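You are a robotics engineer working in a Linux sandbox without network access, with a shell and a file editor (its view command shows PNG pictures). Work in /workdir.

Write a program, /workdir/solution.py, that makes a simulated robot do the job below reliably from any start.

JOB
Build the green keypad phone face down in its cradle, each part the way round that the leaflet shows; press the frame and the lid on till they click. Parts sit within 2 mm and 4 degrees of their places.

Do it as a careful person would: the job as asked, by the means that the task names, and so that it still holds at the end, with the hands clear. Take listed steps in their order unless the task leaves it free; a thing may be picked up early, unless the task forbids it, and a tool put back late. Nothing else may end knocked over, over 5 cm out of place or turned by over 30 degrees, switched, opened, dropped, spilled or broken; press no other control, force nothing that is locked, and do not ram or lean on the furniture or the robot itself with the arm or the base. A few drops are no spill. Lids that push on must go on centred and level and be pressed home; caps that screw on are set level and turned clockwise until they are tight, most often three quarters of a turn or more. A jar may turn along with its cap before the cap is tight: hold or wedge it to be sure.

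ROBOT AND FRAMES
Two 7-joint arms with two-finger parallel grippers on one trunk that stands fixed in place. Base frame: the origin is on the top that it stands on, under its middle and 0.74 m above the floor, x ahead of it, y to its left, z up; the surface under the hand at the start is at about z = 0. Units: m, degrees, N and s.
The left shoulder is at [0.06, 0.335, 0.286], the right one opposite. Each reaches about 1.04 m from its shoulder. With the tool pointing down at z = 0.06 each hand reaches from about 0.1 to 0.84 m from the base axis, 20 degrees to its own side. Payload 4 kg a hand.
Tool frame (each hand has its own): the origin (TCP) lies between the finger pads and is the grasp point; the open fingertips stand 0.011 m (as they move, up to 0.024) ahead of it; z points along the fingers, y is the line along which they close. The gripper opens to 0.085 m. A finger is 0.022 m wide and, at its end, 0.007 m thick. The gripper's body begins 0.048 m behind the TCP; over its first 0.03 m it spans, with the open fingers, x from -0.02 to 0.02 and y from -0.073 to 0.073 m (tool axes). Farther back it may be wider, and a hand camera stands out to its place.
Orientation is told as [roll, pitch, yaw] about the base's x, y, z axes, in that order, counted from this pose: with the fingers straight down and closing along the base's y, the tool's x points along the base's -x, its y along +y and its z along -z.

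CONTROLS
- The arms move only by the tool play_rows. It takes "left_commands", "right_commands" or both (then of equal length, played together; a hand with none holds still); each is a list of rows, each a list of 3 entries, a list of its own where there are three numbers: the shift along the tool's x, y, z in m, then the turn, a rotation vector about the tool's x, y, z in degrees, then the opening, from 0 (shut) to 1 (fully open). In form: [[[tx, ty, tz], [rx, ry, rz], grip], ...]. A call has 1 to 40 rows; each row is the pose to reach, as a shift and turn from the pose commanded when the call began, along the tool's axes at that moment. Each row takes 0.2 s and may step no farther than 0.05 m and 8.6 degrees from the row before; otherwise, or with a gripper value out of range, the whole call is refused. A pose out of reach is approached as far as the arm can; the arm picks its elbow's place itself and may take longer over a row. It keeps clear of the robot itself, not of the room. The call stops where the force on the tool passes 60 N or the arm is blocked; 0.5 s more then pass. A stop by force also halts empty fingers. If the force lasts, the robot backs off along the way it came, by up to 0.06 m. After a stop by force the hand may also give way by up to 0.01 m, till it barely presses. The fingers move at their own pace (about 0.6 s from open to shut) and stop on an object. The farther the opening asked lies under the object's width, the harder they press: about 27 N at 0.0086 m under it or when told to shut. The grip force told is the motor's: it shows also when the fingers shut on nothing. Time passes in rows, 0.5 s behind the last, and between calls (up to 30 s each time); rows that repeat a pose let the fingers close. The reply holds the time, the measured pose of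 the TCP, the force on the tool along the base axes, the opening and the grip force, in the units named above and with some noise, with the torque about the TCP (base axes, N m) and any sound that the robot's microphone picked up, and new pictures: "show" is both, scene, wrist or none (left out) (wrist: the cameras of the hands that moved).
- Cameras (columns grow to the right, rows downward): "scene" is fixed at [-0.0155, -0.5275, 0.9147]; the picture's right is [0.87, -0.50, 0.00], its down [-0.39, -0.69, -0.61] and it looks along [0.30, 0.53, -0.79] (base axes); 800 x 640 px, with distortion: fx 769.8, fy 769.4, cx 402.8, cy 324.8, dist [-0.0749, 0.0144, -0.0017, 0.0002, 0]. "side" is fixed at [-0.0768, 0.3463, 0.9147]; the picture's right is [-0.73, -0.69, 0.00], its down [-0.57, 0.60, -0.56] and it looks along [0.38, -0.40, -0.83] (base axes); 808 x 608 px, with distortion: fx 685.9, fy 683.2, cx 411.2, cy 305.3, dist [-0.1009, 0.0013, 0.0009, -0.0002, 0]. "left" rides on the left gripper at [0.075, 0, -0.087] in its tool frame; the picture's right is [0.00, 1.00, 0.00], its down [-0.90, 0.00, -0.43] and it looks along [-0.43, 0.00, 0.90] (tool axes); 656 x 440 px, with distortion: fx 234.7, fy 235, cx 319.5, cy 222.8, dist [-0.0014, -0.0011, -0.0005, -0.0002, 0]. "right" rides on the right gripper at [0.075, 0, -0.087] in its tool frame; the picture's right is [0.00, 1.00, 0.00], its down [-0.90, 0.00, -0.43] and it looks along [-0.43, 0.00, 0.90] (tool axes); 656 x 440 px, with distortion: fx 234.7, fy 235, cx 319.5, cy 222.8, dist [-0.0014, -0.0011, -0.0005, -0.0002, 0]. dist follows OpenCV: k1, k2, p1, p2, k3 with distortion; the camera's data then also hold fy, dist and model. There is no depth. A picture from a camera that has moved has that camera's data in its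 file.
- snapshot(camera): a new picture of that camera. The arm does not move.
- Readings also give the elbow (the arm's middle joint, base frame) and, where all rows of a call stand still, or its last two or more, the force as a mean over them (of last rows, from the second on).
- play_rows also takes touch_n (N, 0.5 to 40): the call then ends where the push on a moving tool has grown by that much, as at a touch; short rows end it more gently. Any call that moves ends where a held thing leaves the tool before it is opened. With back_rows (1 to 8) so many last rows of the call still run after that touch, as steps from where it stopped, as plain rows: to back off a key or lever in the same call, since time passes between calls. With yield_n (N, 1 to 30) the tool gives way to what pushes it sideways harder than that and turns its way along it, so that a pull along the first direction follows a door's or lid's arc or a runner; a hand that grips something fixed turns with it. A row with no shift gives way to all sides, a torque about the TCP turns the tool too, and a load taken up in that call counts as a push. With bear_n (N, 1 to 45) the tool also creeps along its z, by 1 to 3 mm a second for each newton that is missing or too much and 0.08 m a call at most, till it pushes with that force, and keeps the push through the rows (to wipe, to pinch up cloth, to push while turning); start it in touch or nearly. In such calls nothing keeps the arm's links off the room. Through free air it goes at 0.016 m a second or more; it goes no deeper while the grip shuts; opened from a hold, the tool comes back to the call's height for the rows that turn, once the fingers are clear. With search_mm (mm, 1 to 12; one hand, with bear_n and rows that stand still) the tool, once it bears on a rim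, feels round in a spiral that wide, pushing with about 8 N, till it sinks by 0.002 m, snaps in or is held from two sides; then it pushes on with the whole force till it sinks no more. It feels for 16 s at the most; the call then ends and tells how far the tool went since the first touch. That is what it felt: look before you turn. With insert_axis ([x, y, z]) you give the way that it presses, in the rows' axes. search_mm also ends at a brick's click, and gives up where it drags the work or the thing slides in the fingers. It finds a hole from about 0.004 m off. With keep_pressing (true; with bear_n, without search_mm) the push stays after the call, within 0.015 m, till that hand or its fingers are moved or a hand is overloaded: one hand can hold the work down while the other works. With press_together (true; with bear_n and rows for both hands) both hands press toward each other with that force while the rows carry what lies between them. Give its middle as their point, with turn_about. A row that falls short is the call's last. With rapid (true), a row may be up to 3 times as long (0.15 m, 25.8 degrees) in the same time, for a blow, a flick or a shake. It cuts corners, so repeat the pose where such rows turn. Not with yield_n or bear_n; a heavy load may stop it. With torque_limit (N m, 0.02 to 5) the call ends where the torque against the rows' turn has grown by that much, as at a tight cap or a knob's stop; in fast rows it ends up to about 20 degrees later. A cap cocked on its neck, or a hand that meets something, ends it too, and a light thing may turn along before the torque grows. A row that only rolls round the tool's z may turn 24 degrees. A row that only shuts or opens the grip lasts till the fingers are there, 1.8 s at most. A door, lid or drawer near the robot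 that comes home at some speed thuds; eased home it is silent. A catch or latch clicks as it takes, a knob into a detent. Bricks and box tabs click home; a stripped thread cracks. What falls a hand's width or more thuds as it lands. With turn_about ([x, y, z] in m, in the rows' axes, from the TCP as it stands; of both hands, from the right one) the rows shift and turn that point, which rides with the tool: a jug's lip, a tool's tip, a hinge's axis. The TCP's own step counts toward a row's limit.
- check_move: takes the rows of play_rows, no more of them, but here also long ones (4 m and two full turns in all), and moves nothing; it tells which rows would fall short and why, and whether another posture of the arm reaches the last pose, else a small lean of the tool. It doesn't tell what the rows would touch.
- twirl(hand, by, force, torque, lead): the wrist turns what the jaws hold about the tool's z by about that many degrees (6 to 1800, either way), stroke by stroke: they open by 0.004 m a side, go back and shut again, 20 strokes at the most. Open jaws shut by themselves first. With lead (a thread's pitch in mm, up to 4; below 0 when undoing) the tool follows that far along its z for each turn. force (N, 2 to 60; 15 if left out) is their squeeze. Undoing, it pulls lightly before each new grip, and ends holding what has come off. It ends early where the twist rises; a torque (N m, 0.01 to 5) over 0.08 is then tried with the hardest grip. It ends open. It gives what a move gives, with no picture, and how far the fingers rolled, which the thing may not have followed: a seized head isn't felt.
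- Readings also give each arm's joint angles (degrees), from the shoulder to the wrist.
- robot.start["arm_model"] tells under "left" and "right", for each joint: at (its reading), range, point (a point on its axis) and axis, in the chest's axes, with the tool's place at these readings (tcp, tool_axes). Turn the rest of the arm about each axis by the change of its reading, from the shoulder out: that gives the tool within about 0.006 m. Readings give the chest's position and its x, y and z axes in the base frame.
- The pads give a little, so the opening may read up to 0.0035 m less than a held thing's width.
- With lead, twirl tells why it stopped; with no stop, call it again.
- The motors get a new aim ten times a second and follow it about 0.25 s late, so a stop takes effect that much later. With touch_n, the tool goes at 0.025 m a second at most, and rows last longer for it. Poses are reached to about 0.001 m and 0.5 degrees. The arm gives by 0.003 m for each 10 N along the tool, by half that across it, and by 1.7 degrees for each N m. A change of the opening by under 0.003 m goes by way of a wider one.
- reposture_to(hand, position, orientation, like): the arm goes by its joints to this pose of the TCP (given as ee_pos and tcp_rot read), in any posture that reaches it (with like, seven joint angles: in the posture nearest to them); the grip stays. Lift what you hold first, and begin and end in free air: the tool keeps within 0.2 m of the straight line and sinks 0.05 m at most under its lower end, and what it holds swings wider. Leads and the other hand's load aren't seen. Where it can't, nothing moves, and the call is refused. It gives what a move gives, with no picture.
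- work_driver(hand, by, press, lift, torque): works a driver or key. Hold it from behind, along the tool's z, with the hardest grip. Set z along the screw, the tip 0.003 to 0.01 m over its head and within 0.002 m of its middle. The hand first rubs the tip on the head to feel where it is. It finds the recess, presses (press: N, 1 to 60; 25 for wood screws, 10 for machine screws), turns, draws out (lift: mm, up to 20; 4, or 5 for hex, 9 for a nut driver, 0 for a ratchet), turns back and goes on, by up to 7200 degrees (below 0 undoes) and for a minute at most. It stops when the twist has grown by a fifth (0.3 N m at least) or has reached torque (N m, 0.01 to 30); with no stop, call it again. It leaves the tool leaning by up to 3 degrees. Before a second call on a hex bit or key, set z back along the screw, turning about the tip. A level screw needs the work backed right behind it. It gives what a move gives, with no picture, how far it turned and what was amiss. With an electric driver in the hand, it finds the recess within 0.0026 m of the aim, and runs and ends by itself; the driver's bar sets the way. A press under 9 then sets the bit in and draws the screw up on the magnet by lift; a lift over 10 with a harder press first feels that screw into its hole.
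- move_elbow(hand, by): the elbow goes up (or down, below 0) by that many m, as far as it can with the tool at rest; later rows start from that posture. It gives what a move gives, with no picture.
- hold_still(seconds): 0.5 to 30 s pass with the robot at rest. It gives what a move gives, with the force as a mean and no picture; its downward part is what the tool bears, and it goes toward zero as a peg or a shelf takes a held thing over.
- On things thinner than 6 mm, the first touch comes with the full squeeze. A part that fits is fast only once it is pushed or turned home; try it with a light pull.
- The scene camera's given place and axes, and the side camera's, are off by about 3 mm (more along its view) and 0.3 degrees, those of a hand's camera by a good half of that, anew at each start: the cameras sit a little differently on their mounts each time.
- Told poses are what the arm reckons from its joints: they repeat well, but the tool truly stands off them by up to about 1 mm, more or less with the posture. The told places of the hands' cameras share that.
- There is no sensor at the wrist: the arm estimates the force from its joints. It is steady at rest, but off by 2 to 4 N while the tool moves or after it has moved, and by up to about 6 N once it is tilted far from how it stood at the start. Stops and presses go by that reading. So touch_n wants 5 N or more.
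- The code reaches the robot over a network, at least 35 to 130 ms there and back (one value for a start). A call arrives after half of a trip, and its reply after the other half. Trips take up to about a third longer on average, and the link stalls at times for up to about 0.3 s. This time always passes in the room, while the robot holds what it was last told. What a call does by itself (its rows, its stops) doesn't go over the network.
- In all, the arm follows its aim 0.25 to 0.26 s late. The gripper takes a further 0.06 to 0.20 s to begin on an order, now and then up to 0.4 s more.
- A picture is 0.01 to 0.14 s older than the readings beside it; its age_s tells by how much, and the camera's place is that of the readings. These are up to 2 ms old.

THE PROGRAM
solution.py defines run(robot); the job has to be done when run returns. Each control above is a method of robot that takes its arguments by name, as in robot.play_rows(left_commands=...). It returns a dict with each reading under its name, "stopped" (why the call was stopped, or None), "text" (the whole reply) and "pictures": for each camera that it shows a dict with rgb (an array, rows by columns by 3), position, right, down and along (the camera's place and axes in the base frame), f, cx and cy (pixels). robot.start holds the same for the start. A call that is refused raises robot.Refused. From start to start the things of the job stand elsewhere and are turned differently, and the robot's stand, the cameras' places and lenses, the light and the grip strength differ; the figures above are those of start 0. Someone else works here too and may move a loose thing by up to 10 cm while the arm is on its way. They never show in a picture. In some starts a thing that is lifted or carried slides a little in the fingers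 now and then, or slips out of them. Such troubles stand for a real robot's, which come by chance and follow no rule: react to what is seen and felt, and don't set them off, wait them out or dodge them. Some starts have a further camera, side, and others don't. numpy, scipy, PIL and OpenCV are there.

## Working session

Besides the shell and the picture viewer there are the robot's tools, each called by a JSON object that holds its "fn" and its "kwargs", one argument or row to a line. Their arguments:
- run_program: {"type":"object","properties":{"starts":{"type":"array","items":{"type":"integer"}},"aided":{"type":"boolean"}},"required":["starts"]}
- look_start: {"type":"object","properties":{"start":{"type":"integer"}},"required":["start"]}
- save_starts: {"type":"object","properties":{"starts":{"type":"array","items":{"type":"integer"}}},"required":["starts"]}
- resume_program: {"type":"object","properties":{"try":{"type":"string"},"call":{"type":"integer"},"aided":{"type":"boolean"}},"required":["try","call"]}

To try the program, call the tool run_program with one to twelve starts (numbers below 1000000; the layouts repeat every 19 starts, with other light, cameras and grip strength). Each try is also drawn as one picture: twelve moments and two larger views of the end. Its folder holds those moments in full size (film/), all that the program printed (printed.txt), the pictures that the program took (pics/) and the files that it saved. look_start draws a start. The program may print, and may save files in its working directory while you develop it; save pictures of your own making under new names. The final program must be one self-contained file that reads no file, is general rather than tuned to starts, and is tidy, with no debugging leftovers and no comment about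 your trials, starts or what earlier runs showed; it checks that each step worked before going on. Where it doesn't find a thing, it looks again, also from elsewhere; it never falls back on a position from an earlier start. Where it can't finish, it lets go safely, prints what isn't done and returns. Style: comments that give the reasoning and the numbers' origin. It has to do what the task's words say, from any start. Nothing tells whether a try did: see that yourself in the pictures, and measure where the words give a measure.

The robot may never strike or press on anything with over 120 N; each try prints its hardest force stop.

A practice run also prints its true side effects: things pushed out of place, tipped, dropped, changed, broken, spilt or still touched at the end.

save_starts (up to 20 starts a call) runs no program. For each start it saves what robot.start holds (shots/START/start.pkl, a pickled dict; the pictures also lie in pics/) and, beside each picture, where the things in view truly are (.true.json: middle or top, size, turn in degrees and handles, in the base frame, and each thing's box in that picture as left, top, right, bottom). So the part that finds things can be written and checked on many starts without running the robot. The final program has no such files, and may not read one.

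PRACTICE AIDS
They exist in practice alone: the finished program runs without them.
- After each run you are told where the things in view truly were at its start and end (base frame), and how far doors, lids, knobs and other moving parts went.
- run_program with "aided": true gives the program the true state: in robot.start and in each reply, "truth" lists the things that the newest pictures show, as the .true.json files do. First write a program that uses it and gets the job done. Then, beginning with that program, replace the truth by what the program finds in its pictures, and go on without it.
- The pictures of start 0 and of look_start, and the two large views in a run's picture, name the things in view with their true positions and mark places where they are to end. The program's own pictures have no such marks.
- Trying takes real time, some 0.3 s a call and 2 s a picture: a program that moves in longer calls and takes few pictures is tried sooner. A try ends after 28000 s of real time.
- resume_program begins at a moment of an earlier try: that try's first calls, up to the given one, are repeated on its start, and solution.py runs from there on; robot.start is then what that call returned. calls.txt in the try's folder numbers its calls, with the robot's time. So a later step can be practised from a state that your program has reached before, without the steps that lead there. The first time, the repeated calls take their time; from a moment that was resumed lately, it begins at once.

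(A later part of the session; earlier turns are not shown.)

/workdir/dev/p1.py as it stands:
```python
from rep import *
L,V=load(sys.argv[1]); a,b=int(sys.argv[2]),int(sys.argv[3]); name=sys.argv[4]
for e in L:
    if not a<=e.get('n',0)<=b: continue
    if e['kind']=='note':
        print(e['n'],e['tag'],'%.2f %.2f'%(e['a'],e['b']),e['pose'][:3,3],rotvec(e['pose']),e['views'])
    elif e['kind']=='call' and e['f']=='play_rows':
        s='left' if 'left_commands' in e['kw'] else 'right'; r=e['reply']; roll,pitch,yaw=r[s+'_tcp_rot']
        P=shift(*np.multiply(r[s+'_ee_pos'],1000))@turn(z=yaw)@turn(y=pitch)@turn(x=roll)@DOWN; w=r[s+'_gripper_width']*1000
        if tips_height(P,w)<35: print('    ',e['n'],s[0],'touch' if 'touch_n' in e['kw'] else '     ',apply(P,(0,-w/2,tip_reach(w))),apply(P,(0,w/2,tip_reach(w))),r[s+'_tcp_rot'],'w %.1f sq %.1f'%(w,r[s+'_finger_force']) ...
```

{"fn": "run_program", "kwargs": {
  "starts": [710,711,712,713,714,715],
  "aided": true
}}

```text
start 710: the program ran to its end; ended at 2259 s after 1780 calls; force stops 0; side effects: none; picture: runs/049_start710/film.png
truly, at the start (base frame, m): front shell middle [0.39, 0.248, 0.019], turned -114.0 degrees; rubber keypad middle [0.276, 0.298, 0.017], turned -114.0 degrees; small display middle [0.238, 0.212, 0.017], turned -114.0 degrees; earpiece middle [0.192, -0.23, 0.017], turned -76.0 degrees; logic board middle [0.353, 0.162, 0.017], turned -114.0 degrees; round loudspeaker middle [0.235, -0.219, 0.018], turned -76.0 degrees; square camera middle [0.249, -0.274, 0.018], turned -76.0 degrees; vibration motor middle [0.206, -0.285, 0.018], turned -76.0 degrees; slim battery middle [0.196, -0.165, 0.018], turned -76.0 degrees; middle frame middle [0.168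, 0.01, 0.006], turned -68.0 degrees; battery lid middle [0.328, -0.343, 0.009], turned 49.0 degrees; keypad phone leaflet middle [0.596, -0.039, 0.133], turned -88.0 degrees; front parts board middle [0.33, 0.223, 0.008], turned -114.0 degrees; rear parts board middle [0.288, -0.202, 0.008], turned -76.0 degrees
truly, at the end (base frame, m): front shell middle [0.35, 0.03, 0.016], turned -90.0 degrees; rubber keypad middle [0.275, 0.299, 0.017], turned -114.0 degrees; small display middle [0.237, 0.213, 0.017], turned -114.0 degrees; earpiece middle [0.375, 0.03, 0.018], turned -45.0 degrees; logic board middle [0.293, 0.134, 0.01], turned 42.0 degrees; round loudspeaker middle [0.235, -0.219, 0.018], turned -76.0 degrees; square camera middle [0.249, -0.274, 0.018], turned -76.0 degrees; vibration motor middle [0.206, -0.285, 0.018], turned -76.0 degrees; slim battery middle [0.196, -0.165, 0.018], turned -76.0 degrees; middle frame middle [0.168, 0.01, 0.006], turned -68.0 degrees; battery lid middle [0.328, -0.343, 0.009], turned 49.0 degrees; keypad phone leaflet middle [0.596, -0.039, 0.133], turned -88.0 degrees; front parts board middle [0.33, 0.224, 0.008], turned -114.0 degrees; camera rest middle [0.3, 0.79, 0.008], turned -90.0 degrees; orange phone cover middle [0.35, 0.65, 0.031], turned -90.0 degrees; rear parts board middle [0.288, -0.202, 0.008], turned -76.0 degrees
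Trying again: dropped front shell.
     53 [0.374, 0.101, 0.014] -91.0 t17 [-0.001, 0.03]
The front shell leaves no room for the fingers.
Trying again: the fingers met something on the way down to the front shell.
     123 [0.358, 0.108, 0.014] -94.0 t16 [-0.001, 0.029]
The front shell leaves no room for the fingers.
The front shell leaves no room for the fingers.
   IN 201 [0.35, 0.03, 0.016] -90.0 t0 [0.012, 0.021]
Trying again: dropped earpiece.
     245 [0.378, 0.037, 0.015] -43.0 t0 [0.014, 0.017]
Trying again: the fingers closed to 6.7 mm on the earpiece.
     313 [0.378, 0.038, 0.015] -43.0 t0 [0.014, 0.017]
Trying again: the fingers closed to 5.3 mm on the earpiece.
     332 [0.38, 0.039, 0.015] -45.0 t0 [0.014, 0.017]
The earpiece leaves no room for the fingers.
Trying again: the fingers closed to 5.3 mm on the earpiece.
     365 [0.375, 0.03, 0.018] -45.0 t90 [0.014, 0.023]
Trying again: the earpiece is not to be found.
     610 [0.375, 0.03, 0.018] -45.0 t90 [0.014, 0.023]
Trying again: the earpiece is not to be found.
     823 [0.375, 0.03, 0.018] -45.0 t90 [0.014, 0.023]
Trying again: the earpiece is not to be found.
     1068 [0.375, 0.03, 0.018] -45.0 t90 [0.014, 0.023]
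Trying again: the earpiece is not to be found.
     1309 [0.375, 0.03, 0.018] -45.0 t90 [0.014, 0.023]
Trying again: the earpiece is not to be found.
     1552 [0.375, 0.03, 0.018] -45.0 t90 [0.014, 0.023]
Trying again: the earpiece is not to be found.
     1778 [0.375, 0.03, 0.018] -45.0 t90 [0.014, 0.023]
GAVE UP the earpiece could not be put in
Not done: experiment over. Not in place: earpiece, display, keypad, logic board, middle frame, vibration motor, square camera, loudspeaker, battery, lid
calls 1780 t 2258.6 MB 502

start 711: the program ran to its end; ended at 1175 s after 1052 calls; force stops 0; side effects: none; picture: runs/049_start711/film.png
truly, at the start (base frame, m): front shell middle [0.395, 0.286, 0.019], turned -82.0 degrees; rubber keypad middle [0.271, 0.269, 0.017], turned -82.0 degrees; small display middle [0.284, 0.176, 0.017], turned -82.0 degrees; earpiece middle [0.249, -0.16, 0.017], turned -69.0 degrees; logic board middle [0.408, 0.193, 0.017], turned -82.0 degrees; round loudspeaker middle [0.292, -0.144, 0.018], turned -69.0 degrees; square camera middle [0.311, -0.197, 0.018], turned -69.0 degrees; vibration motor middle [0.269, -0.213, 0.018], turned -69.0 degrees; slim battery middle [0.246, -0.095, 0.018], turned -69.0 degrees; middle frame middle [0.125, 0.076, 0.006], turned -12.0 degrees; battery lid middle [0.439, -0.154, 0.012], turned -149.0 degrees; front parts board middle [0.357, 0.233, 0.008], turned -82.0 degrees; rear parts board middle [0.342, -0.121, 0.008], turned -69.0 degrees; keypad phone leaflet middle [0.624, 0.081, 0.133], turned -90.0 degrees; red scrap tray middle [0.31, 0.545, 0.011], turned -90.0 degrees
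truly, at the end (base frame, m): front shell middle [0.35, 0.08, 0.016], turned -90.0 degrees; rubber keypad middle [0.319, 0.08, 0.015], turned -90.0 degrees; small display middle [0.371, 0.08, 0.015], turned -90.0 degrees; earpiece middle [0.404, 0.08, 0.015], turned -89.0 degrees; logic board middle [0.35, 0.079, 0.019], turned -90.0 degrees; round loudspeaker middle [0.292, -0.144, 0.018], turned -69.0 degrees; square camera middle [0.311, -0.197, 0.018], turned -69.0 degrees; vibration motor middle [0.269, -0.213, 0.018], turned -69.0 degrees; slim battery middle [0.246, -0.095, 0.018], turned -69.0 degrees; middle frame middle [0.35, 0.08, 0.022], turned -90.0 degrees; battery lid middle [0.439, -0.154, 0.012], turned -149.0 degrees; front parts board middle [0.339, 0.232, 0.008], turned -85.0 degrees; black rubber pad middle [0.14, -0.615, 0.018], turned -90.0 degrees; rear parts board middle [0.342, -0.121, 0.008], turned -69.0 degrees; pink phone body middle [0.24, -0.615, 0.019], turned -90.0 degrees; phone parts board middle [0.24, -0.615, 0.008], turned -90.0 degrees
     136 [0.402, 0.153, 0.016] -92.0 t19 [0.0, 0.032]
Trying again: the fingers closed to 51.5 mm on the front shell.
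     155 [0.403, 0.153, 0.016] -92.0 t19 [0.0, 0.032]
The front shell leaves no room for the fingers.
   IN 228 [0.35, 0.08, 0.016] -90.0 t0 [0.012, 0.021]
Trying again: dropped earpiece.
     255 [0.376, 0.065, 0.015] -100.0 t0 [0.014, 0.017]
Trying again: the fingers met something on the way down to the earpiece.
     329 [0.377, 0.065, 0.015] -100.0 t0 [0.014, 0.017]
Trying again: the fingers met something on the way down to the earpiece.
     343 [0.377, 0.065, 0.015] -100.0 t0 [0.014, 0.017]
The earpiece leaves no room for the fingers.
Trying again: the fingers closed to 5.3 mm on the earpiece.
     378 [0.374, 0.08, 0.015] -100.0 t0 [0.014, 0.017]
Trying again: the fingers closed to 5.6 mm on the earpiece.
     398 [0.375, 0.079, 0.015] -101.0 t0 [0.014, 0.017]
Trying again: the fingers closed to 5.3 mm on the earpiece.
     417 [0.376, 0.079, 0.015] -103.0 t0 [0.014, 0.017]
Trying again: the fingers closed to 6.8 mm on the earpiece.
     437 [0.376, 0.079, 0.015] -105.0 t0 [0.014, 0.017]
The earpiece leaves no room for the fingers.
Trying again: the fingers closed to 4.7 mm on the earpiece.
     471 [0.377, 0.079, 0.015] -109.0 t0 [0.014, 0.017]
Trying again: the fingers closed to 5.3 mm on the earpiece.
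     504 [0.38, 0.077, 0.015] -111.0 t0 [0.014, 0.017]
The earpiece leaves no room for the fingers.
   IN 561 [0.405, 0.08, 0.015] -89.0 t0 [0.014, 0.017]
Trying again: dropped display.
     585 [0.322, 0.134, 0.012] -88.0 t7 [0.008, 0.016]
Trying again: the fingers met something on the way down to the display.
     627 [0.322, 0.134, 0.012] -88.0 t7 [0.008, 0.016]
Trying again: the fingers met something on the way down to the display.
     641 [0.322, 0.134, 0.012] -88.0 t7 [0.008, 0.016]
The display leaves no room for the fingers.
   IN 715 [0.371, 0.08, 0.015] -90.0 t0 [0.014, 0.017]
Trying again: dropped keypad.
     746 [0.305, 0.139, 0.012] -88.0 t6 [0.008, 0.016]
   IN 835 [0.32, 0.08, 0.015] -90.0 t0 [0.014, 0.017]
Trying again: dropped logic board.
     860 [0.366, 0.121, 0.017] -84.0 t15 [0.008, 0.026]
   IN 938 [0.351, 0.079, 0.019] -90.0 t0 [0.017, 0.022]
Trying again: dropped middle frame.
     962 [0.295, 0.08, 0.023] -74.0 t4 [0.012, 0.034]
   IN 1050 [0.35, 0.08, 0.022] -90.0 t0 [0.017, 0.028]
Not done: experiment over. Not in place: vibration motor, square camera, loudspeaker, battery, lid
calls 1052 t 1174.9 MB 335

start 712: the program ran to its end; ended at 1137 s after 1008 calls; force stops 0; side effects: none; picture: runs/049_start712/film.png
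truly, at the start (base frame, m): front shell middle [0.398, 0.185, 0.019], turned -94.0 degrees; rubber keypad middle [0.273, 0.195, 0.017], turned -94.0 degrees; small display middle [0.266, 0.101, 0.017], turned -94.0 degrees; earpiece middle [0.212, -0.303, 0.017], turned -89.0 degrees; logic board middle [0.391, 0.092, 0.017], turned -94.0 degrees; round loudspeaker middle [0.257, -0.302, 0.018], turned -89.0 degrees; square camera middle [0.258, -0.358, 0.018], turned -89.0 degrees; vibration motor middle [0.213, -0.359, 0.018], turned -89.0 degrees; slim battery middle [0.231, -0.24, 0.018], turned -89.0 degrees; middle frame middle [0.356, -0.249, 0.014], turned -89.0 degrees; battery lid middle [0.349, -0.386, 0.012], turned -178.0 degrees; keypad phone leaflet middle [0.598, -0.068, 0.133], turned -89.0 degrees; rear parts board middle [0.312, -0.297, 0.008], turned -89.0 degrees; front parts board middle [0.35, 0.142, 0.008], turned -94.0 degrees; white phone screen middle [0.34, -0.765, 0.016], turned -90.0 degrees
truly, at the end (base frame, m): front shell middle [0.35, -0.07, 0.016], turned -90.0 degrees; rubber keypad middle [0.32, -0.07, 0.015], turned -90.0 degrees; small display middle [0.372, -0.07, 0.015], turned -90.0 degrees; earpiece middle [0.405, -0.071, 0.015], turned -89.0 degrees; logic board middle [0.35, -0.071, 0.019], turned -90.0 degrees; round loudspeaker middle [0.257, -0.302, 0.018], turned -89.0 degrees; square camera middle [0.258, -0.358, 0.018], turned -89.0 degrees; vibration motor middle [0.213, -0.359, 0.018], turned -89.0 degrees; slim battery middle [0.328, -0.07, 0.027], turned -90.0 degrees; middle frame middle [0.35, -0.07, 0.022], turned -90.0 degrees; battery lid middle [0.35, -0.07, 0.028], turned -90.0 degrees; black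 rubber pad middle [0.14, -0.765, 0.018], turned -90.0 degrees; pink phone body middle [0.24, -0.765, 0.019], turned -90.0 degrees; phone parts board middle [0.24, -0.765, 0.008], turned -90.0 degrees; front parts board middle [0.35, 0.142, 0.008], turned -94.0 degrees; white phone screen middle [0.34, -0.765, 0.016], turned -90.0 degrees
Trying again: the part has slipped out of the fingers.
     53 [0.391, 0.037, 0.011] -92.0 t14 [0.0, 0.022]
   IN 143 [0.35, -0.07, 0.016] -90.0 t0 [0.012, 0.021]
Trying again: dropped earpiece.
     177 [0.377, -0.056, 0.015] -118.0 t0 [0.014, 0.017]
Trying again: the fingers met something on the way down to the earpiece.
     231 [0.376, -0.055, 0.015] -118.0 t0 [0.014, 0.017]
Trying again: the fingers closed to 6.5 mm on the earpiece.
     249 [0.377, -0.055, 0.015] -118.0 t0 [0.014, 0.017]
The earpiece leaves no room for the fingers.
   IN 306 [0.405, -0.07, 0.015] -89.0 t0 [0.014, 0.017]
Trying again: dropped display.
     330 [0.324, 0.023, 0.002] -92.0 t0 [0.0, 0.003]
   IN 408 [0.372, -0.069, 0.015] -90.0 t0 [0.014, 0.017]
Trying again: dropped keypad.
     432 [0.318, -0.03, 0.015] -89.0 t23 [0.005, 0.025]
   IN 520 [0.32, -0.07, 0.015] -90.0 t0 [0.014, 0.017]
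Trying again: dropped logic board.
     543 [0.376, 0.018, 0.002] -96.0 t0 [0.0, 0.005]
   IN 619 [0.35, -0.071, 0.019] -90.0 t0 [0.017, 0.022]
Trying again: dropped middle frame.
     645 [0.355, -0.167, 0.006] -89.0 t0 [0.0, 0.012]
The middle frame leaves no room for the fingers.
The middle frame leaves no room for the fingers.
   IN 754 [0.35, -0.07, 0.022] -90.0 t0 [0.017, 0.028]
Trying again: dropped battery.
     790 [0.302, -0.133, 0.003] -90.0 t0 [0.0, 0.006]
   IN 890 [0.328, -0.07, 0.027] -90.0 t0 [0.023, 0.03]
Trying again: dropped lid.
     917 [0.365, -0.118, 0.018] -88.0 t32 [0.0, 0.036]
   IN 1007 [0.35, -0.07, 0.028] -90.0 t0 [0.023, 0.032]
The phone is built; the frame and the lid have clicked.
calls 1008 t 1136.7 MB 320

start 713: the program ran to its end; ended at 1187 s after 1048 calls; force stops 0; side effects: none; picture: runs/049_start713/film.png
truly, at the start (base frame, m): front shell middle [0.331, 0.34, 0.019], turned -98.0 degrees; rubber keypad middle [0.207, 0.358, 0.017], turned -98.0 degrees; small display middle [0.193, 0.265, 0.017], turned -98.0 degrees; earpiece middle [0.19, -0.109, 0.017], turned -99.0 degrees; logic board middle [0.317, 0.247, 0.017], turned -98.0 degrees; round loudspeaker middle [0.234, -0.116, 0.018], turned -99.0 degrees; square camera middle [0.225, -0.171, 0.018], turned -99.0 degrees; vibration motor middle [0.181, -0.164, 0.018], turned -99.0 degrees; slim battery middle [0.22, -0.051, 0.018], turned -99.0 degrees; middle frame middle [0.192, 0.088, 0.006], turned 1.0 degrees; battery lid middle [0.321, -0.27, 0.009], turned 131.0 degrees; keypad phone leaflet middle [0.561, 0.029, 0.133], turned -87.0 degrees; rear parts board middle [0.289, -0.121, 0.008], turned -99.0 degrees; front parts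 board middle [0.279, 0.3, 0.008], turned -98.0 degrees; red scrap tray middle [0.31, 0.545, 0.011], turned -90.0 degrees
truly, at the end (base frame, m): front shell middle [0.35, 0.08, 0.016], turned -90.0 degrees; rubber keypad middle [0.32, 0.08, 0.015], turned -90.0 degrees; small display middle [0.372, 0.08, 0.015], turned -90.0 degrees; earpiece middle [0.405, 0.08, 0.015], turned -88.0 degrees; logic board middle [0.35, 0.081, 0.019], turned -90.0 degrees; round loudspeaker middle [0.234, -0.116, 0.018], turned -99.0 degrees; square camera middle [0.225, -0.171, 0.018], turned -99.0 degrees; vibration motor middle [0.181, -0.164, 0.018], turned -99.0 degrees; slim battery middle [0.328, 0.081, 0.027], turned -91.0 degrees; middle frame middle [0.35, 0.08, 0.022], turned -91.0 degrees; battery lid middle [0.35, 0.08, 0.028], turned -91.0 degrees; rear parts board middle [0.289, -0.121, 0.008], turned -99.0 degrees; front parts board middle [0.279, 0.3, 0.008], turned -98.0 degrees; orange phone cover middle [0.35, 0.7, 0.031], turned -90.0 degrees; keypad phone leaflet middle [0.561, 0.029, 0.133], turned -87.0 degrees; camera rest middle [0.3, 0.84, 0.008], turned -90.0 degrees
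Trying again: dropped front shell.
     56 [0.364, 0.15, 0.004] -89.0 t0 [0.0, 0.009]
The front shell leaves no room for the fingers.
   IN 151 [0.35, 0.08, 0.016] -90.0 t0 [0.012, 0.021]
Trying again: dropped earpiece.
     176 [0.37, 0.089, 0.015] -83.0 t0 [0.014, 0.017]
Trying again: the fingers closed to 5.6 mm on the earpiece.
     261 [0.371, 0.089, 0.015] -85.0 t0 [0.014, 0.017]
Trying again: the fingers closed to 4.8 mm on the earpiece.
     279 [0.371, 0.089, 0.015] -84.0 t0 [0.014, 0.017]
The earpiece leaves no room for the fingers.
   IN 337 [0.405, 0.08, 0.015] -91.0 t0 [0.014, 0.017]
Trying again: dropped display.
     373 [0.306, 0.167, 0.002] -95.0 t0 [0.0, 0.003]
   IN 455 [0.371, 0.081, 0.015] -90.0 t0 [0.014, 0.017]
Trying again: dropped keypad.
     492 [0.304, 0.139, 0.008] -93.0 t17 [0.0, 0.017]
   IN 586 [0.32, 0.08, 0.015] -90.0 t0 [0.014, 0.017]
Trying again: dropped logic board.
     608 [0.349, 0.141, 0.009] -89.0 t16 [0.0, 0.018]
   IN 691 [0.35, 0.08, 0.019] -90.0 t0 [0.017, 0.022]
Trying again: dropped middle frame.
     715 [0.324, 0.089, 0.025] -78.0 t6 [0.016, 0.033]
   IN 792 [0.35, 0.08, 0.022] -91.0 t0 [0.017, 0.028]
Trying again: dropped battery.
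     814 [0.27, 0.003, 0.003] -94.0 t0 [0.0, 0.006]
   IN 899 [0.328, 0.08, 0.027] -91.0 t0 [0.023, 0.03]
Trying again: dropped lid.
     963 [0.347, 0.018, 0.011] -92.0 t14 [0.0, 0.023]
   IN 1047 [0.35, 0.08, 0.028] -91.0 t0 [0.023, 0.032]
The phone is built; the frame and the lid have clicked.
calls 1048 t 1186.9 MB 336

start 714: the program ran to its end; ended at 1210 s after 1145 calls; force stops 0; side effects: none; picture: runs/049_start714/film.png
truly, at the start (base frame, m): front shell middle [0.292, 0.315, 0.019], turned -70.0 degrees; rubber keypad middle [0.175, 0.273, 0.017], turned -70.0 degrees; small display middle [0.207, 0.184, 0.017], turned -70.0 degrees; earpiece middle [0.25, -0.109, 0.017], turned -90.0 degrees; logic board middle [0.324, 0.227, 0.017], turned -70.0 degrees; round loudspeaker middle [0.295, -0.109, 0.018], turned -90.0 degrees; square camera middle [0.295, -0.165, 0.018], turned -90.0 degrees; vibration motor middle [0.25, -0.165, 0.018], turned -90.0 degrees; slim battery middle [0.27, -0.047, 0.018], turned -90.0 degrees; middle frame middle [0.426, -0.073, 0.014], turned -81.0 degrees; battery lid middle [0.089, -0.181, 0.004], turned -2.0 degrees; rear parts board middle [0.35, -0.105, 0.008], turned -90.0 degrees; front parts board middle [0.266, 0.256, 0.008], turned -70.0 degrees; keypad phone leaflet middle [0.616, 0.091, 0.133], turned -91.0 degrees; red scrap tray middle [0.31, 0.545, 0.011], turned -90.0 degrees
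truly, at the end (base frame, m): front shell middle [0.35, 0.08, 0.016], turned -90.0 degrees; rubber keypad middle [0.175, 0.273, 0.017], turned -70.0 degrees; small display middle [0.371, 0.079, 0.018], turned -90.0 degrees; earpiece middle [0.364, 0.078, 0.015], turned -148.0 degrees; logic board middle [0.324, 0.227, 0.017], turned -70.0 degrees; round loudspeaker middle [0.295, -0.109, 0.018], turned -90.0 degrees; square camera middle [0.295, -0.165, 0.018], turned -90.0 degrees; vibration motor middle [0.25, -0.165, 0.018], turned -90.0 degrees; slim battery middle [0.27, -0.047, 0.018], turned -90.0 degrees; middle frame middle [0.426, -0.073, 0.014], turned -81.0 degrees; battery lid middle [0.089, -0.181, 0.004], turned -2.0 degrees; front parts board middle [0.266, 0.256, 0.008], turned -70.0 degrees; rear parts board middle [0.35, -0.105, 0.008], turned -90.0 degrees; black rubber pad middle [0.14, -0.615, 0.018], turned -90.0 degrees; pink phone body middle [0.24, -0.615, 0.019], turned -90.0 degrees; phone parts board middle [0.24, -0.615, 0.008], turned -90.0 degrees
.374, 0.087, 0.015] -137.0 t0 [0.014, 0.017]
Trying again: the fingers closed to 5.3 mm on the earpiece.
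     246 [0.374, 0.087, 0.015] -138.0 t0 [0.014, 0.017]
Trying again: the fingers closed to 6.0 mm on the earpiece.
     267 [0.374, 0.087, 0.015] -138.0 t0 [0.014, 0.017]
The earpiece leaves no room for the fingers.
Trying again: the fingers closed to 6.5 mm on the earpiece.
     300 [0.372, 0.08, 0.015] -138.0 t0 [0.014, 0.017]
Trying again: the fingers closed to 5.6 mm on the earpiece.
     320 [0.378, 0.073, 0.015] -139.0 t0 [0.014, 0.017]
The earpiece leaves no room for the fingers.
Trying again: the fingers closed to 6.5 mm on the earpiece.
     356 [0.373, 0.078, 0.015] -142.0 t0 [0.014, 0.017]
Trying again: the fingers closed to 6.0 mm on the earpiece.
     375 [0.374, 0.078, 0.015] -143.0 t0 [0.014, 0.017]
The earpiece leaves no room for the fingers.
Trying again: the fingers closed to 6.5 mm on the earpiece.
     410 [0.373, 0.077, 0.015] -144.0 t0 [0.014, 0.017]
Trying again: the fingers closed to 6.5 mm on the earpiece.
     435 [0.377, 0.07, 0.015] -148.0 t0 [0.014, 0.017]
The earpiece leaves no room for the fingers.
Trying again: the fingers closed to 6.0 mm on the earpiece.
     467 [0.373, 0.078, 0.015] -152.0 t0 [0.014, 0.017]
GAVE UP the earpiece could not be put in
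Trying again: dropped display.
     491 [0.318, 0.139, 0.009] -109.0 t16 [0.0, 0.018]
Trying again: the display did not go home.
     603 [0.371, 0.08, 0.018] -90.0 t1 [0.016, 0.02]
Trying again: the part has slipped out of the fingers.
     626 [0.371, 0.081, 0.018] -89.0 t2 [0.016, 0.021]
Trying again: the display did not go home.
     682 [0.371, 0.081, 0.018] -90.0 t4 [0.015, 0.022]
Trying again: the display did not go home.
     757 [0.371, 0.081, 0.018] -90.0 t1 [0.016, 0.02]
Trying again: the display did not go home.
     835 [0.371, 0.08, 0.018] -90.0 t1 [0.017, 0.02]
Trying again: the display did not go home.
     912 [0.37, 0.081, 0.018] -90.0 t0 [0.017, 0.02]
Trying again: the display did not go home.
     990 [0.371, 0.081, 0.018] -90.0 t0 [0.017, 0.02]
Trying again: the display did not go home.
     1067 [0.371, 0.079, 0.018] -90.0 t1 [0.016, 0.02]
Trying again: the display did not go home.
     1143 [0.371, 0.079, 0.018] -90.0 t1 [0.016, 0.02]
GAVE UP the display could not be put in
Not done: experiment over. Not in place: earpiece, display, keypad, logic board, middle frame, vibration motor, square camera, loudspeaker, battery, lid
calls 1145 t 1210.3 MB 309

start 715: the program ran to its end; ended at 1225 s after 1026 calls; force stops 0; side effects: none; picture: runs/049_start715/film.png
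truly, at the start (base frame, m): front shell middle [0.267, 0.133, 0.019], turned -77.0 degrees; rubber keypad middle [0.145, 0.105, 0.017], turned -77.0 degrees; small display middle [0.165, 0.014, 0.017], turned -77.0 degrees; earpiece middle [0.166, -0.309, 0.017], turned -97.0 degrees; logic board middle [0.287, 0.041, 0.017], turned -77.0 degrees; round loudspeaker middle [0.211, -0.314, 0.018], turned -97.0 degrees; square camera middle [0.205, -0.37, 0.018], turned -97.0 degrees; vibration motor middle [0.16, -0.365, 0.018], turned -97.0 degrees; slim battery middle [0.193, -0.25, 0.018], turned -97.0 degrees; middle frame middle [0.123, -0.454, 0.01], turned -40.0 degrees; battery lid middle [0.284, -0.457, 0.009], turned -154.0 degrees; keypad phone leaflet middle [0.55, -0.222, 0.133], turned -99.0 degrees; white phone screen middle [0.34, -0.815, 0.016], turned -90.0 degrees; pink phone body middle [0.24, -0.815, 0.019], turned -90.0 degrees; rear parts board middle [0.266, -0.316, 0.008], turned -97.0 degrees; phone parts board middle [0.24, -0.815, 0.008], turned -90.0 degrees
truly, at the end (base frame, m): front shell middle [0.35, -0.12, 0.016], turned -90.0 degrees; rubber keypad middle [0.319, -0.12, 0.015], turned -90.0 degrees; small display middle [0.371, -0.12, 0.015], turned -90.0 degrees; earpiece middle [0.404, -0.12, 0.015], turned -88.0 degrees; logic board middle [0.349, -0.12, 0.019], turned -90.0 degrees; round loudspeaker middle [0.211, -0.314, 0.018], turned -97.0 degrees; square camera middle [0.205, -0.37, 0.018], turned -97.0 degrees; vibration motor middle [0.16, -0.365, 0.018], turned -97.0 degrees; slim battery middle [0.193, -0.25, 0.018], turned -97.0 degrees; middle frame middle [0.35, -0.12, 0.022], turned -90.0 degrees; battery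 lid middle [0.284, -0.457, 0.009], turned -154.0 degrees; rear parts board middle [0.266, -0.316, 0.008], turned -97.0 degrees; black rubber pad middle [0.14, -0.815, 0.018], turned -90.0 degrees; front parts board middle [0.233, 0.077, 0.008], turned -77.0 degrees; pink phone body middle [0.24, -0.815, 0.019], turned -90.0 degrees; phone parts board middle [0.24, -0.815, 0.008], turned -90.0 degrees
Trying again: the part has slipped out of the fingers.
     56 [0.336, -0.065, 0.013] -90.0 t19 [0.0, 0.025]
Trying again: the fingers closed to 48.3 mm on the front shell.
     114 [0.337, -0.063, 0.012] -90.0 t18 [0.0, 0.025]
   IN 157 [0.35, -0.12, 0.016] -90.0 t0 [0.012, 0.021]
Trying again: dropped earpiece.
     193 [0.38, -0.109, 0.015] 155.0 t180 [0.014, 0.017]
The earpiece does not lie face up.
Trying again: the fingers missed the tumbled earpiece.
     320 [0.379, -0.109, 0.015] 155.0 t180 [0.014, 0.017]
The earpiece does not lie face up.
Trying again: the fingers missed the tumbled earpiece.
     342 [0.379, -0.11, 0.015] 158.0 t180 [0.014, 0.017]
The earpiece does not lie face up.
The earpiece leaves no room for the fingers.
The earpiece does not lie face up.
The earpiece does not lie face up.
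Trying again: the part has slipped out of the fingers.
     413 [0.338, -0.001, 0.005] -169.0 t63 [0.0, 0.009]
The earpiece does not lie face up.
Trying again: the fingers missed the tumbled earpiece.
     482 [0.34, -0.003, 0.002] -164.0 t0 [0.0, 0.003]
The earpiece leaves no room for the fingers.
   IN 562 [0.405, -0.121, 0.015] -88.0 t0 [0.014, 0.017]
Trying again: dropped display.
     586 [0.307, -0.054, 0.002] -91.0 t0 [0.0, 0.003]
   IN 662 [0.371, -0.121, 0.015] -90.0 t0 [0.014, 0.017]
Trying again: dropped keypad.
     695 [0.285, -0.046, 0.002] -87.0 t0 [0.0, 0.003]
   IN 774 [0.319, -0.12, 0.015] -90.0 t0 [0.014, 0.017]
Trying again: dropped logic board.
     797 [0.317, -0.031, 0.006] -83.0 t8 [0.0, 0.013]
   IN 895 [0.35, -0.121, 0.019] -90.0 t0 [0.017, 0.022]
Trying again: dropped middle frame.
     927 [0.275, -0.163, 0.015] -95.0 t20 [0.0, 0.031]
   IN 1024 [0.35, -0.12, 0.022] -90.0 t0 [0.017, 0.028]
Not done: experiment over. Not in place: vibration motor, square camera, loudspeaker, battery, lid
calls 1026 t 1224.8 MB 335
```

```bash
cd /workdir/dev; python p1.py 049_start714 280 325 'earpiece' | grep -v survey | cut -c1-190; echo; python p1.py 049_start711 360 380 'earpiece' | cut -c1-190; echo;  python p1.py 049_start711 520 545 'earpiece' | cut -c1-190; echo; python p1.py 049_start713 300 325 'earpiece' | cut -c1-190; grep -n "def tip_reach" -A8 ../src/30_vision.py
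```

```text
286 measure 0.47 0.95 [373.7 80.5 15.2] [0.0 0.1 41.6] [62, 63]
     290 r       [368.3 87.4 22.7] [379.4 74.8 22.6] [-0.3, -0.3, -138.5] w 16.8 sq 0.0 [-1.0, -0.6, 0.6] ([0.373, 0.08, 0.015], -138.0, 0, [0.014, 0.017])
291 last 0.00 1.00 [373.6 81.2 15.4] [-0.0 0.2 41.7] [64]
     292 r       [368.3 87.0 22.9] [379.4 74.4 22.8] [-0.3, -0.3, -138.5] w 16.8 sq 0.2 [-0.6, -1.0, -0.2] ([0.373, 0.08, 0.015], -138.0, 0, [0.014, 0.017])
     293 r touch [367.8 87.6 13.3] [378.9 75.0 13.2] [-0.3, -0.3, -138.5] w 16.8 sq 0.2 [-0.1, 0.0, 1.4] ([0.373, 0.08, 0.015], -138.0, 0, [0.014, 0.017])
293 ground -2.17 0.00 [373.6 81.2 15.4] [-0.0 0.2 41.7] []
     294 r       [368.0 87.5 14.3] [379.2 75.0 14.2] [-0.3, -0.3, -138.0] w 16.8 sq 0.1 [-0.7, 0.8, 0.2] ([0.373, 0.08, 0.015], -138.0, 0, [0.014, 0.017])
     295 r       [370.6 84.7 14.3] [377.0 77.6 14.3] [0.2, -0.2, -138.0] w 9.5 sq 0.0 [-0.3, -0.9, 0.1] ([0.373, 0.08, 0.015], -138.0, 0, [0.014, 0.017])
     296 r       [371.5 84.0 15.8] [375.9 79.2 15.9] [0.2, -0.2, -138.0] w 6.5 sq 1.9 [0.0, -1.8, 2.1] ([0.373, 0.08, 0.016], -138.0, 12, [0.013, 0.018])
296 closed 6.50 1.90 [373.6 81.2 15.4] [-0.0 0.2 41.7] []
296 trouble 0.00 0.00 [373.7 81.7 40.2] [167.8 64.4 -0.2] []
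     297 r       [370.0 85.4 14.2] [378.3 76.2 14.2] [0.2, -0.2, -138.0] w 12.4 sq 0.2 [0.2, 0.0, -1.6] ([0.372, 0.08, 0.015], -138.0, 0, [0.014, 0.017])
306 measure 0.48 1.00 [373.6 80.7 15.2] [0.0 0.1 42.2] [65, 66]
     309 r       [373.2 91.8 22.2] [384.5 79.3 22.1] [-0.3, -0.2, -138.0] w 16.8 sq 0.1 [-0.2, -1.0, -0.5] ([0.372, 0.08, 0.015], -138.0, 0, [0.014, 0.017])
310 last 0.00 1.00 [373.3 81.3 15.3] [-0.0 0.2 42.2] [67]
     311 r       [372.9 92.5 22.8] [384.1 80.0 22.7] [-0.3, -0.1, -138.0] w 16.8 sq 0.0 [-2.2, -0.4, -0.3] ([0.372, 0.08, 0.015], -138.0, 0, [0.014, 0.017])
     312 r touch [373.3 92.7 13.1] [384.5 80.3 13.0] [-0.2, -0.2, -138.0] w 16.8 sq 0.0 [-1.2, -0.4, -1.1] ([0.372, 0.08, 0.015], -138.0, 0, [0.014, 0.017])
312 ground -2.21 0.00 [373.3 81.3 15.3] [-0.0 0.2 42.2] []
     313 r       [372.2 92.3 14.9] [383.5 79.8 14.8] [-0.3, -0.2, -138.0] w 16.8 sq 0.1 [0.1, -0.1, -0.9] ([0.372, 0.08, 0.015], -138.0, 0, [0.014, 0.017])
     314 r       [372.9 92.5 14.1] [384.2 80.0 14.0] [-0.3, -0.2, -138.0] w 16.8 sq 0.0 [-1.1, -0.5, 0.2] ([0.372, 0.08, 0.015], -138.0, 0, [0.014, 0.017])
     315 r       [374.9 89.9 14.8] [381.9 82.2 14.8] [-0.3, -0.1, -138.0] w 10.4 sq 0.0 [-1.2, -0.6, 0.1] ([0.372, 0.08, 0.015], -138.0, 0, [0.014, 0.017])
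     316 r       [376.7 88.2 16.2] [380.5 84.0 16.1] [-0.4, 0.0, -137.9] w 5.6 sq 0.1 [-1.0, 2.1, 3.0] ([0.376, 0.076, 0.015], -139.0, 0, [0.013, 0.017])
316 closed 5.60 0.10 [373.3 81.3 15.3] [-0.0 0.2 42.2] []
316 trouble 0.00 0.00 [378.7 86.0 40.5] [-167.6 -64.5 0.2] []
     317 r       [374.8 91.0 16.0] [382.5 82.4 16.0] [0.1, 0.1, -138.0] w 11.6 sq 0.1 [-1.1, 0.9, 3.7] ([0.378, 0.074, 0.015], -139.0, 0, [0.013, 0.017])

364 measure 0.41 0.98 [373.1 80.4 14.0] [0.0 0.0 79.7] [80, 81]
     367 l       [364.5 81.5 21.0] [381.2 78.5 20.9] [-0.4, 0.1, -100.2] w 17.0 sq 0.3 [0.2, 0.0, 0.3] ([0.373, 0.08, 0.015], -100.0, 0, [0.014, 0.017])
368 last 0.00 1.00 [373.3 80.5 14.1] [-0.0 0.1 79.7] [82]
     369 l       [364.5 81.5 21.0] [381.2 78.5 20.9] [-0.3, 0.1, -100.2] w 17.0 sq 0.1 [0.2, 0.1, 0.2] ([0.373, 0.08, 0.015], -100.0, 0, [0.014, 0.017])
     370 l touch [365.1 81.9 13.3] [381.8 78.9 13.2] [-0.3, 0.1, -100.2] w 17.0 sq 0.0 [-0.7, 0.8, 1.5] ([0.373, 0.08, 0.015], -100.0, 0, [0.014, 0.017])
370 ground -0.93 0.00 [373.3 80.5 14.1] [-0.0 0.1 79.7] []
     371 l       [365.3 81.4 14.2] [382.0 78.4 14.3] [0.2, -0.4, -100.2] w 17.0 sq 0.0 [-0.9, 1.3, 0.4] ([0.373, 0.08, 0.015], -100.0, 0, [0.014, 0.017])
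     372 l       [364.9 81.7 14.2] [381.6 78.7 14.3] [0.2, -0.4, -100.2] w 17.0 sq 0.1 [-1.0, 0.0, -0.1] ([0.373, 0.08, 0.015], -100.0, 0, [0.014, 0.017])
     373 l       [368.1 81.1 14.2] [378.4 79.3 14.2] [0.2, -0.4, -100.2] w 10.5 sq 0.1 [-1.1, -0.1, 0.0] ([0.373, 0.08, 0.015], -100.0, 0, [0.014, 0.017])
     374 l       [370.4 81.0 16.1] [375.7 80.1 16.1] [0.2, -0.4, -100.1] w 5.3 sq 1.2 [-1.1, 0.3, 2.9] ([0.374, 0.08, 0.016], -100.0, 7, [0.013, 0.018])
374 closed 5.30 1.20 [373.3 80.5 14.1] [-0.0 0.1 79.7] []
374 trouble 0.00 0.00 [373.0 80.7 40.4] [137.7 115.3 -0.3] []
     375 l       [367.8 81.4 15.5] [378.5 79.5 15.5] [0.2, -0.4, -100.1] w 10.9 sq 0.6 [0.5, -0.4, 1.0] ([0.375, 0.08, 0.015], -100.0, 1, [0.013, 0.017])

523 measure 0.47 1.00 [372.1 80.5 12.3] [0.0 0.1 65.6] [102, 103]
     526 l       [365.1 84.1 19.3] [380.5 77.1 19.2] [-0.3, 0.1, -114.5] w 17.0 sq 0.1 [0.3, 0.6, 0.1] ([0.373, 0.08, 0.015], -111.0, 0, [0.014, 0.017])
527 last 0.00 1.00 [372.7 80.2 12.4] [-0.1 0.2 66.4] [104]
     528 l       [365.1 83.8 19.6] [380.6 76.9 19.5] [-0.2, 0.0, -114.0] w 17.0 sq 0.0 [0.4, 0.0, -0.5] ([0.373, 0.08, 0.015], -111.0, 0, [0.014, 0.017])
     529 l touch [365.4 83.6 13.3] [381.0 76.7 13.2] [-0.3, 0.1, -114.0] w 17.0 sq 0.2 [0.5, 0.0, 0.9] ([0.373, 0.08, 0.015], -111.0, 0, [0.014, 0.017])
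529 ground 0.76 0.00 [372.7 80.2 12.4] [-0.1 0.2 66.4] []
     530 l       [364.4 83.3 14.0] [380.0 76.5 14.0] [-0.1, -0.4, -113.5] w 17.0 sq 0.0 [0.1, -0.3, -0.6] ([0.373, 0.08, 0.015], -111.0, 0, [0.014, 0.017])
     531 l       [365.0 83.1 13.4] [380.6 76.3 13.4] [-0.1, -0.4, -113.5] w 17.0 sq 0.0 [0.3, 0.0, 0.3] ([0.373, 0.08, 0.015], -111.0, 0, [0.014, 0.017])
     532 l       [365.1 83.5 13.7] [380.7 76.7 13.7] [-0.1, -0.4, -113.5] w 17.0 sq 0.1 [-0.6, 1.4, -0.1] ([0.373, 0.08, 0.015], -111.0, 0, [0.014, 0.017])
     533 l       [368.4 82.0 13.5] [377.4 78.1 13.5] [-0.1, -0.4, -113.5] w 9.9 sq 0.1 [-0.4, 1.4, -0.2] ([0.373, 0.08, 0.015], -112.0, 0, [0.014, 0.017])
     534 l       [368.2 82.3 13.6] [376.8 78.6 13.6] [-0.1, -0.4, -113.5] w 9.3 sq 29.0 [-0.6, 1.5, -0.1] ([0.373, 0.08, 0.015], -114.0, 1, [0.014, 0.017])
534 closed 9.30 29.00 [372.7 80.2 12.4] [-0.1 0.2 66.4] []
536 held 0.00 1.00 [372.4 80.2 39.2] [-0.4 0.8 66.5] [105]
     538 l       [401.4 81.3 28.0] [410.7 81.3 28.0] [-0.1, 0.0, -89.9] w 9.3 sq 29.0 [-0.2, 0.6, -0.8] ([0.406, 0.082, 0.03], -90.0, 1, [0.028, 0.032])
539 held 0.00 1.00 [405.8 81.8 28.3] [-0.5 0.6 90.1] [106]
539 cradle 0.00 0.99 [349.7 80.5 12.2] [-0.2 -0.1 0.2] [106]
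539 base 0.00 0.85 [349.7 80.3 12.2] [-0.2 -0.1 -0.1] [106]
     540 l       [400.5 80.7 19.0] [409.8 80.7 19.0] [0.1, 0.5, -89.9] w 9.3 sq 28.7 [0.9, 0.0, -1.7] ([0.405, 0.081, 0.021], -90.0, 1, [0.019, 0.023])
541 held 0.00 1.00 [405.0 81.4 19.3] [-0.3 0.0 90.1] [107]
541 cradle 0.00 0.99 [349.8 80.6 11.9] [-0.2 -0.2 0.4] [107]
541 base 0.00 0.74 [350.0 80.3 11.9] [-0.2 -0.2 -0.2] [107]
     542 l       [400.9 79.5 17.5] [409.6 79.5 17.5] [0.1, 0.4, -89.9] w 8.7 sq 28.6 [-0.1, -0.7, -1.7] ([0.405, 0.08, 0.019], -90.0, 1, [0.018, 0.021])
542 over 0.00 0.00 [405.1 80.2 17.8] [-0.4 0.1 90.1] []
542 down 4.21 4.02 [405.1 80.2 17.8] [-0.4 0.1 90.1] []
     543 l       [399.2 79.5 17.5] [411.3 79.5 17.5] [0.1, 0.4, -89.9] w 12.1 sq 0.0 [-0.1, -0.6, -1.7] ([0.405, 0.08, 0.015], -89.0, 0, [0.014, 0.017])
     544 l       [399.0 79.7 23.3] [411.1 79.7 23.3] [0.1, 0.4, -90.0] w 12.1 sq 0.0 [-0.8, -0.5, -1.3] ([0.405, 0.08, 0.015], -89.0, 0, [0.014, 0.017])

302 measure 0.45 1.00 [373.4 80.6 14.6] [0.0 -0.0 95.7] [69, 70]
     305 l       [365.0 79.9 21.6] [382.2 81.5 21.6] [0.0, 0.0, -84.5] w 17.3 sq 0.0 [0.4, -0.3, 1.4] ([0.374, 0.08, 0.015], -84.0, 0, [0.014, 0.017])
306 last 0.00 1.00 [373.3 80.7 14.6] [0.0 -0.0 95.5] [71]
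     307 l       [365.1 79.8 21.7] [382.3 81.4 21.7] [0.0, 0.0, -84.5] w 17.3 sq 0.1 [0.6, -0.4, 1.7] ([0.374, 0.08, 0.015], -84.0, 0, [0.014, 0.017])
     308 l touch [364.4 79.7 13.6] [381.6 81.3 13.6] [0.0, 0.0, -84.5] w 17.3 sq 0.2 [-1.7, -0.8, 1.3] ([0.374, 0.08, 0.015], -84.0, 0, [0.014, 0.017])
308 ground -1.02 0.00 [373.3 80.7 14.6] [0.0 -0.0 95.5] []
     309 l       [365.8 79.9 14.7] [383.0 81.5 14.7] [0.0, 0.0, -84.5] w 17.3 sq 0.0 [-0.5, -1.0, 1.6] ([0.374, 0.08, 0.015], -84.0, 0, [0.014, 0.017])
     310 l       [364.6 79.9 14.2] [381.8 81.5 14.2] [0.0, 0.0, -84.5] w 17.3 sq 0.1 [-0.3, -1.1, 1.9] ([0.374, 0.08, 0.015], -84.0, 0, [0.014, 0.017])
     311 l       [368.3 80.2 14.1] [378.1 81.2 14.1] [0.0, 0.0, -84.5] w 9.9 sq 0.2 [-0.2, -1.5, 1.8] ([0.374, 0.08, 0.015], -84.0, 0, [0.014, 0.017])
     312 l       [368.8 80.3 14.0] [377.6 81.1 14.0] [0.0, 0.0, -84.5] w 8.8 sq 28.4 [-0.1, -1.5, 1.8] ([0.373, 0.08, 0.015], -85.0, 1, [0.013, 0.017])
312 closed 8.80 28.40 [373.3 80.7 14.6] [0.0 -0.0 95.5] []
314 held 0.00 1.00 [373.1 80.8 38.8] [-0.1 0.0 95.4] [72]
     316 l       [402.6 80.5 26.2] [411.4 80.5 26.2] [0.1, 0.0, -89.9] w 8.8 sq 28.2 [-0.2, -1.2, 1.5] ([0.407, 0.08, 0.027], -90.0, 1, [0.026, 0.029])
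317 held 0.00 1.00 [406.9 80.6 26.5] [-0.2 0.0 90.1] [73]
317 cradle 0.00 0.98 [349.9 80.6 12.3] [-0.3 -0.1 0.2] [73]
317 base 0.00 0.89 [349.6 81.0 12.3] [-0.3 -0.1 -0.2] [73]
     318 l       [399.9 81.1 19.5] [408.7 81.1 19.5] [0.1, 0.0, -90.4] w 8.8 sq 28.1 [0.5, 0.2, 0.5] ([0.404, 0.08, 0.02], -90.0, 1, [0.019, 0.022])
319 held 0.00 1.00 [404.2 81.3 19.9] [-0.3 0.1 89.6] [74]
319 cradle 0.00 0.99 [349.7 80.8 12.4] [-0.2 -0.1 0.1] [74]
319 base 0.00 0.74 [349.5 81.1 12.4] [-0.2 -0.1 -0.1] [74]
     320 l       [400.2 81.0 17.8] [409.0 81.0 17.8] [0.1, 0.0, -90.4] w 8.8 sq 28.0 [0.9, -0.2, 0.6] ([0.404, 0.08, 0.019], -90.0, 1, [0.017, 0.02])
320 over 0.00 0.00 [404.5 81.2 18.2] [-0.3 0.1 89.6] []
320 down 4.16 4.10 [404.5 81.2 18.2] [-0.3 0.1 89.6] []
     321 l       [399.3 81.0 17.9] [410.2 81.0 17.9] [0.2, 0.0, -90.0] w 10.9 sq 0.2 [0.7, 0.3, 1.4] ([0.405, 0.08, 0.015], -91.0, 0, [0.014, 0.017])
     322 l       [399.3 81.0 24.0] [410.2 81.0 24.0] [0.2, -0.1, -90.0] w 10.9 sq 0.0 [-0.1, -0.5, -0.6] ([0.405, 0.08, 0.015], -91.0, 0, [0.014, 0.017])
11:def tip_reach(opening):
12-    """How far the fingertips stand ahead of the TCP: they swing on 57 mm links (fitted to touches on a plate)."""
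13-    return 24.4 - 57.15 + np.sqrt(57.15 ** 2 - (opening / 2 - 5.5) ** 2)
14-
15-
16-def colour_gain(pictures):
17-    """What to multiply a camera's colours by. The mat is the commonest greenish surface above the fingers."""
18-    pixels = np.vstack([picture["rgb"][:250].reshape(-1, 3) for picture in pictures]) + 4.0
19-    red, blue = np.log(pixels[:, 0] / pixels[:, 1]), np.log(pixels[:, 2] / pixels[:, 1])
```

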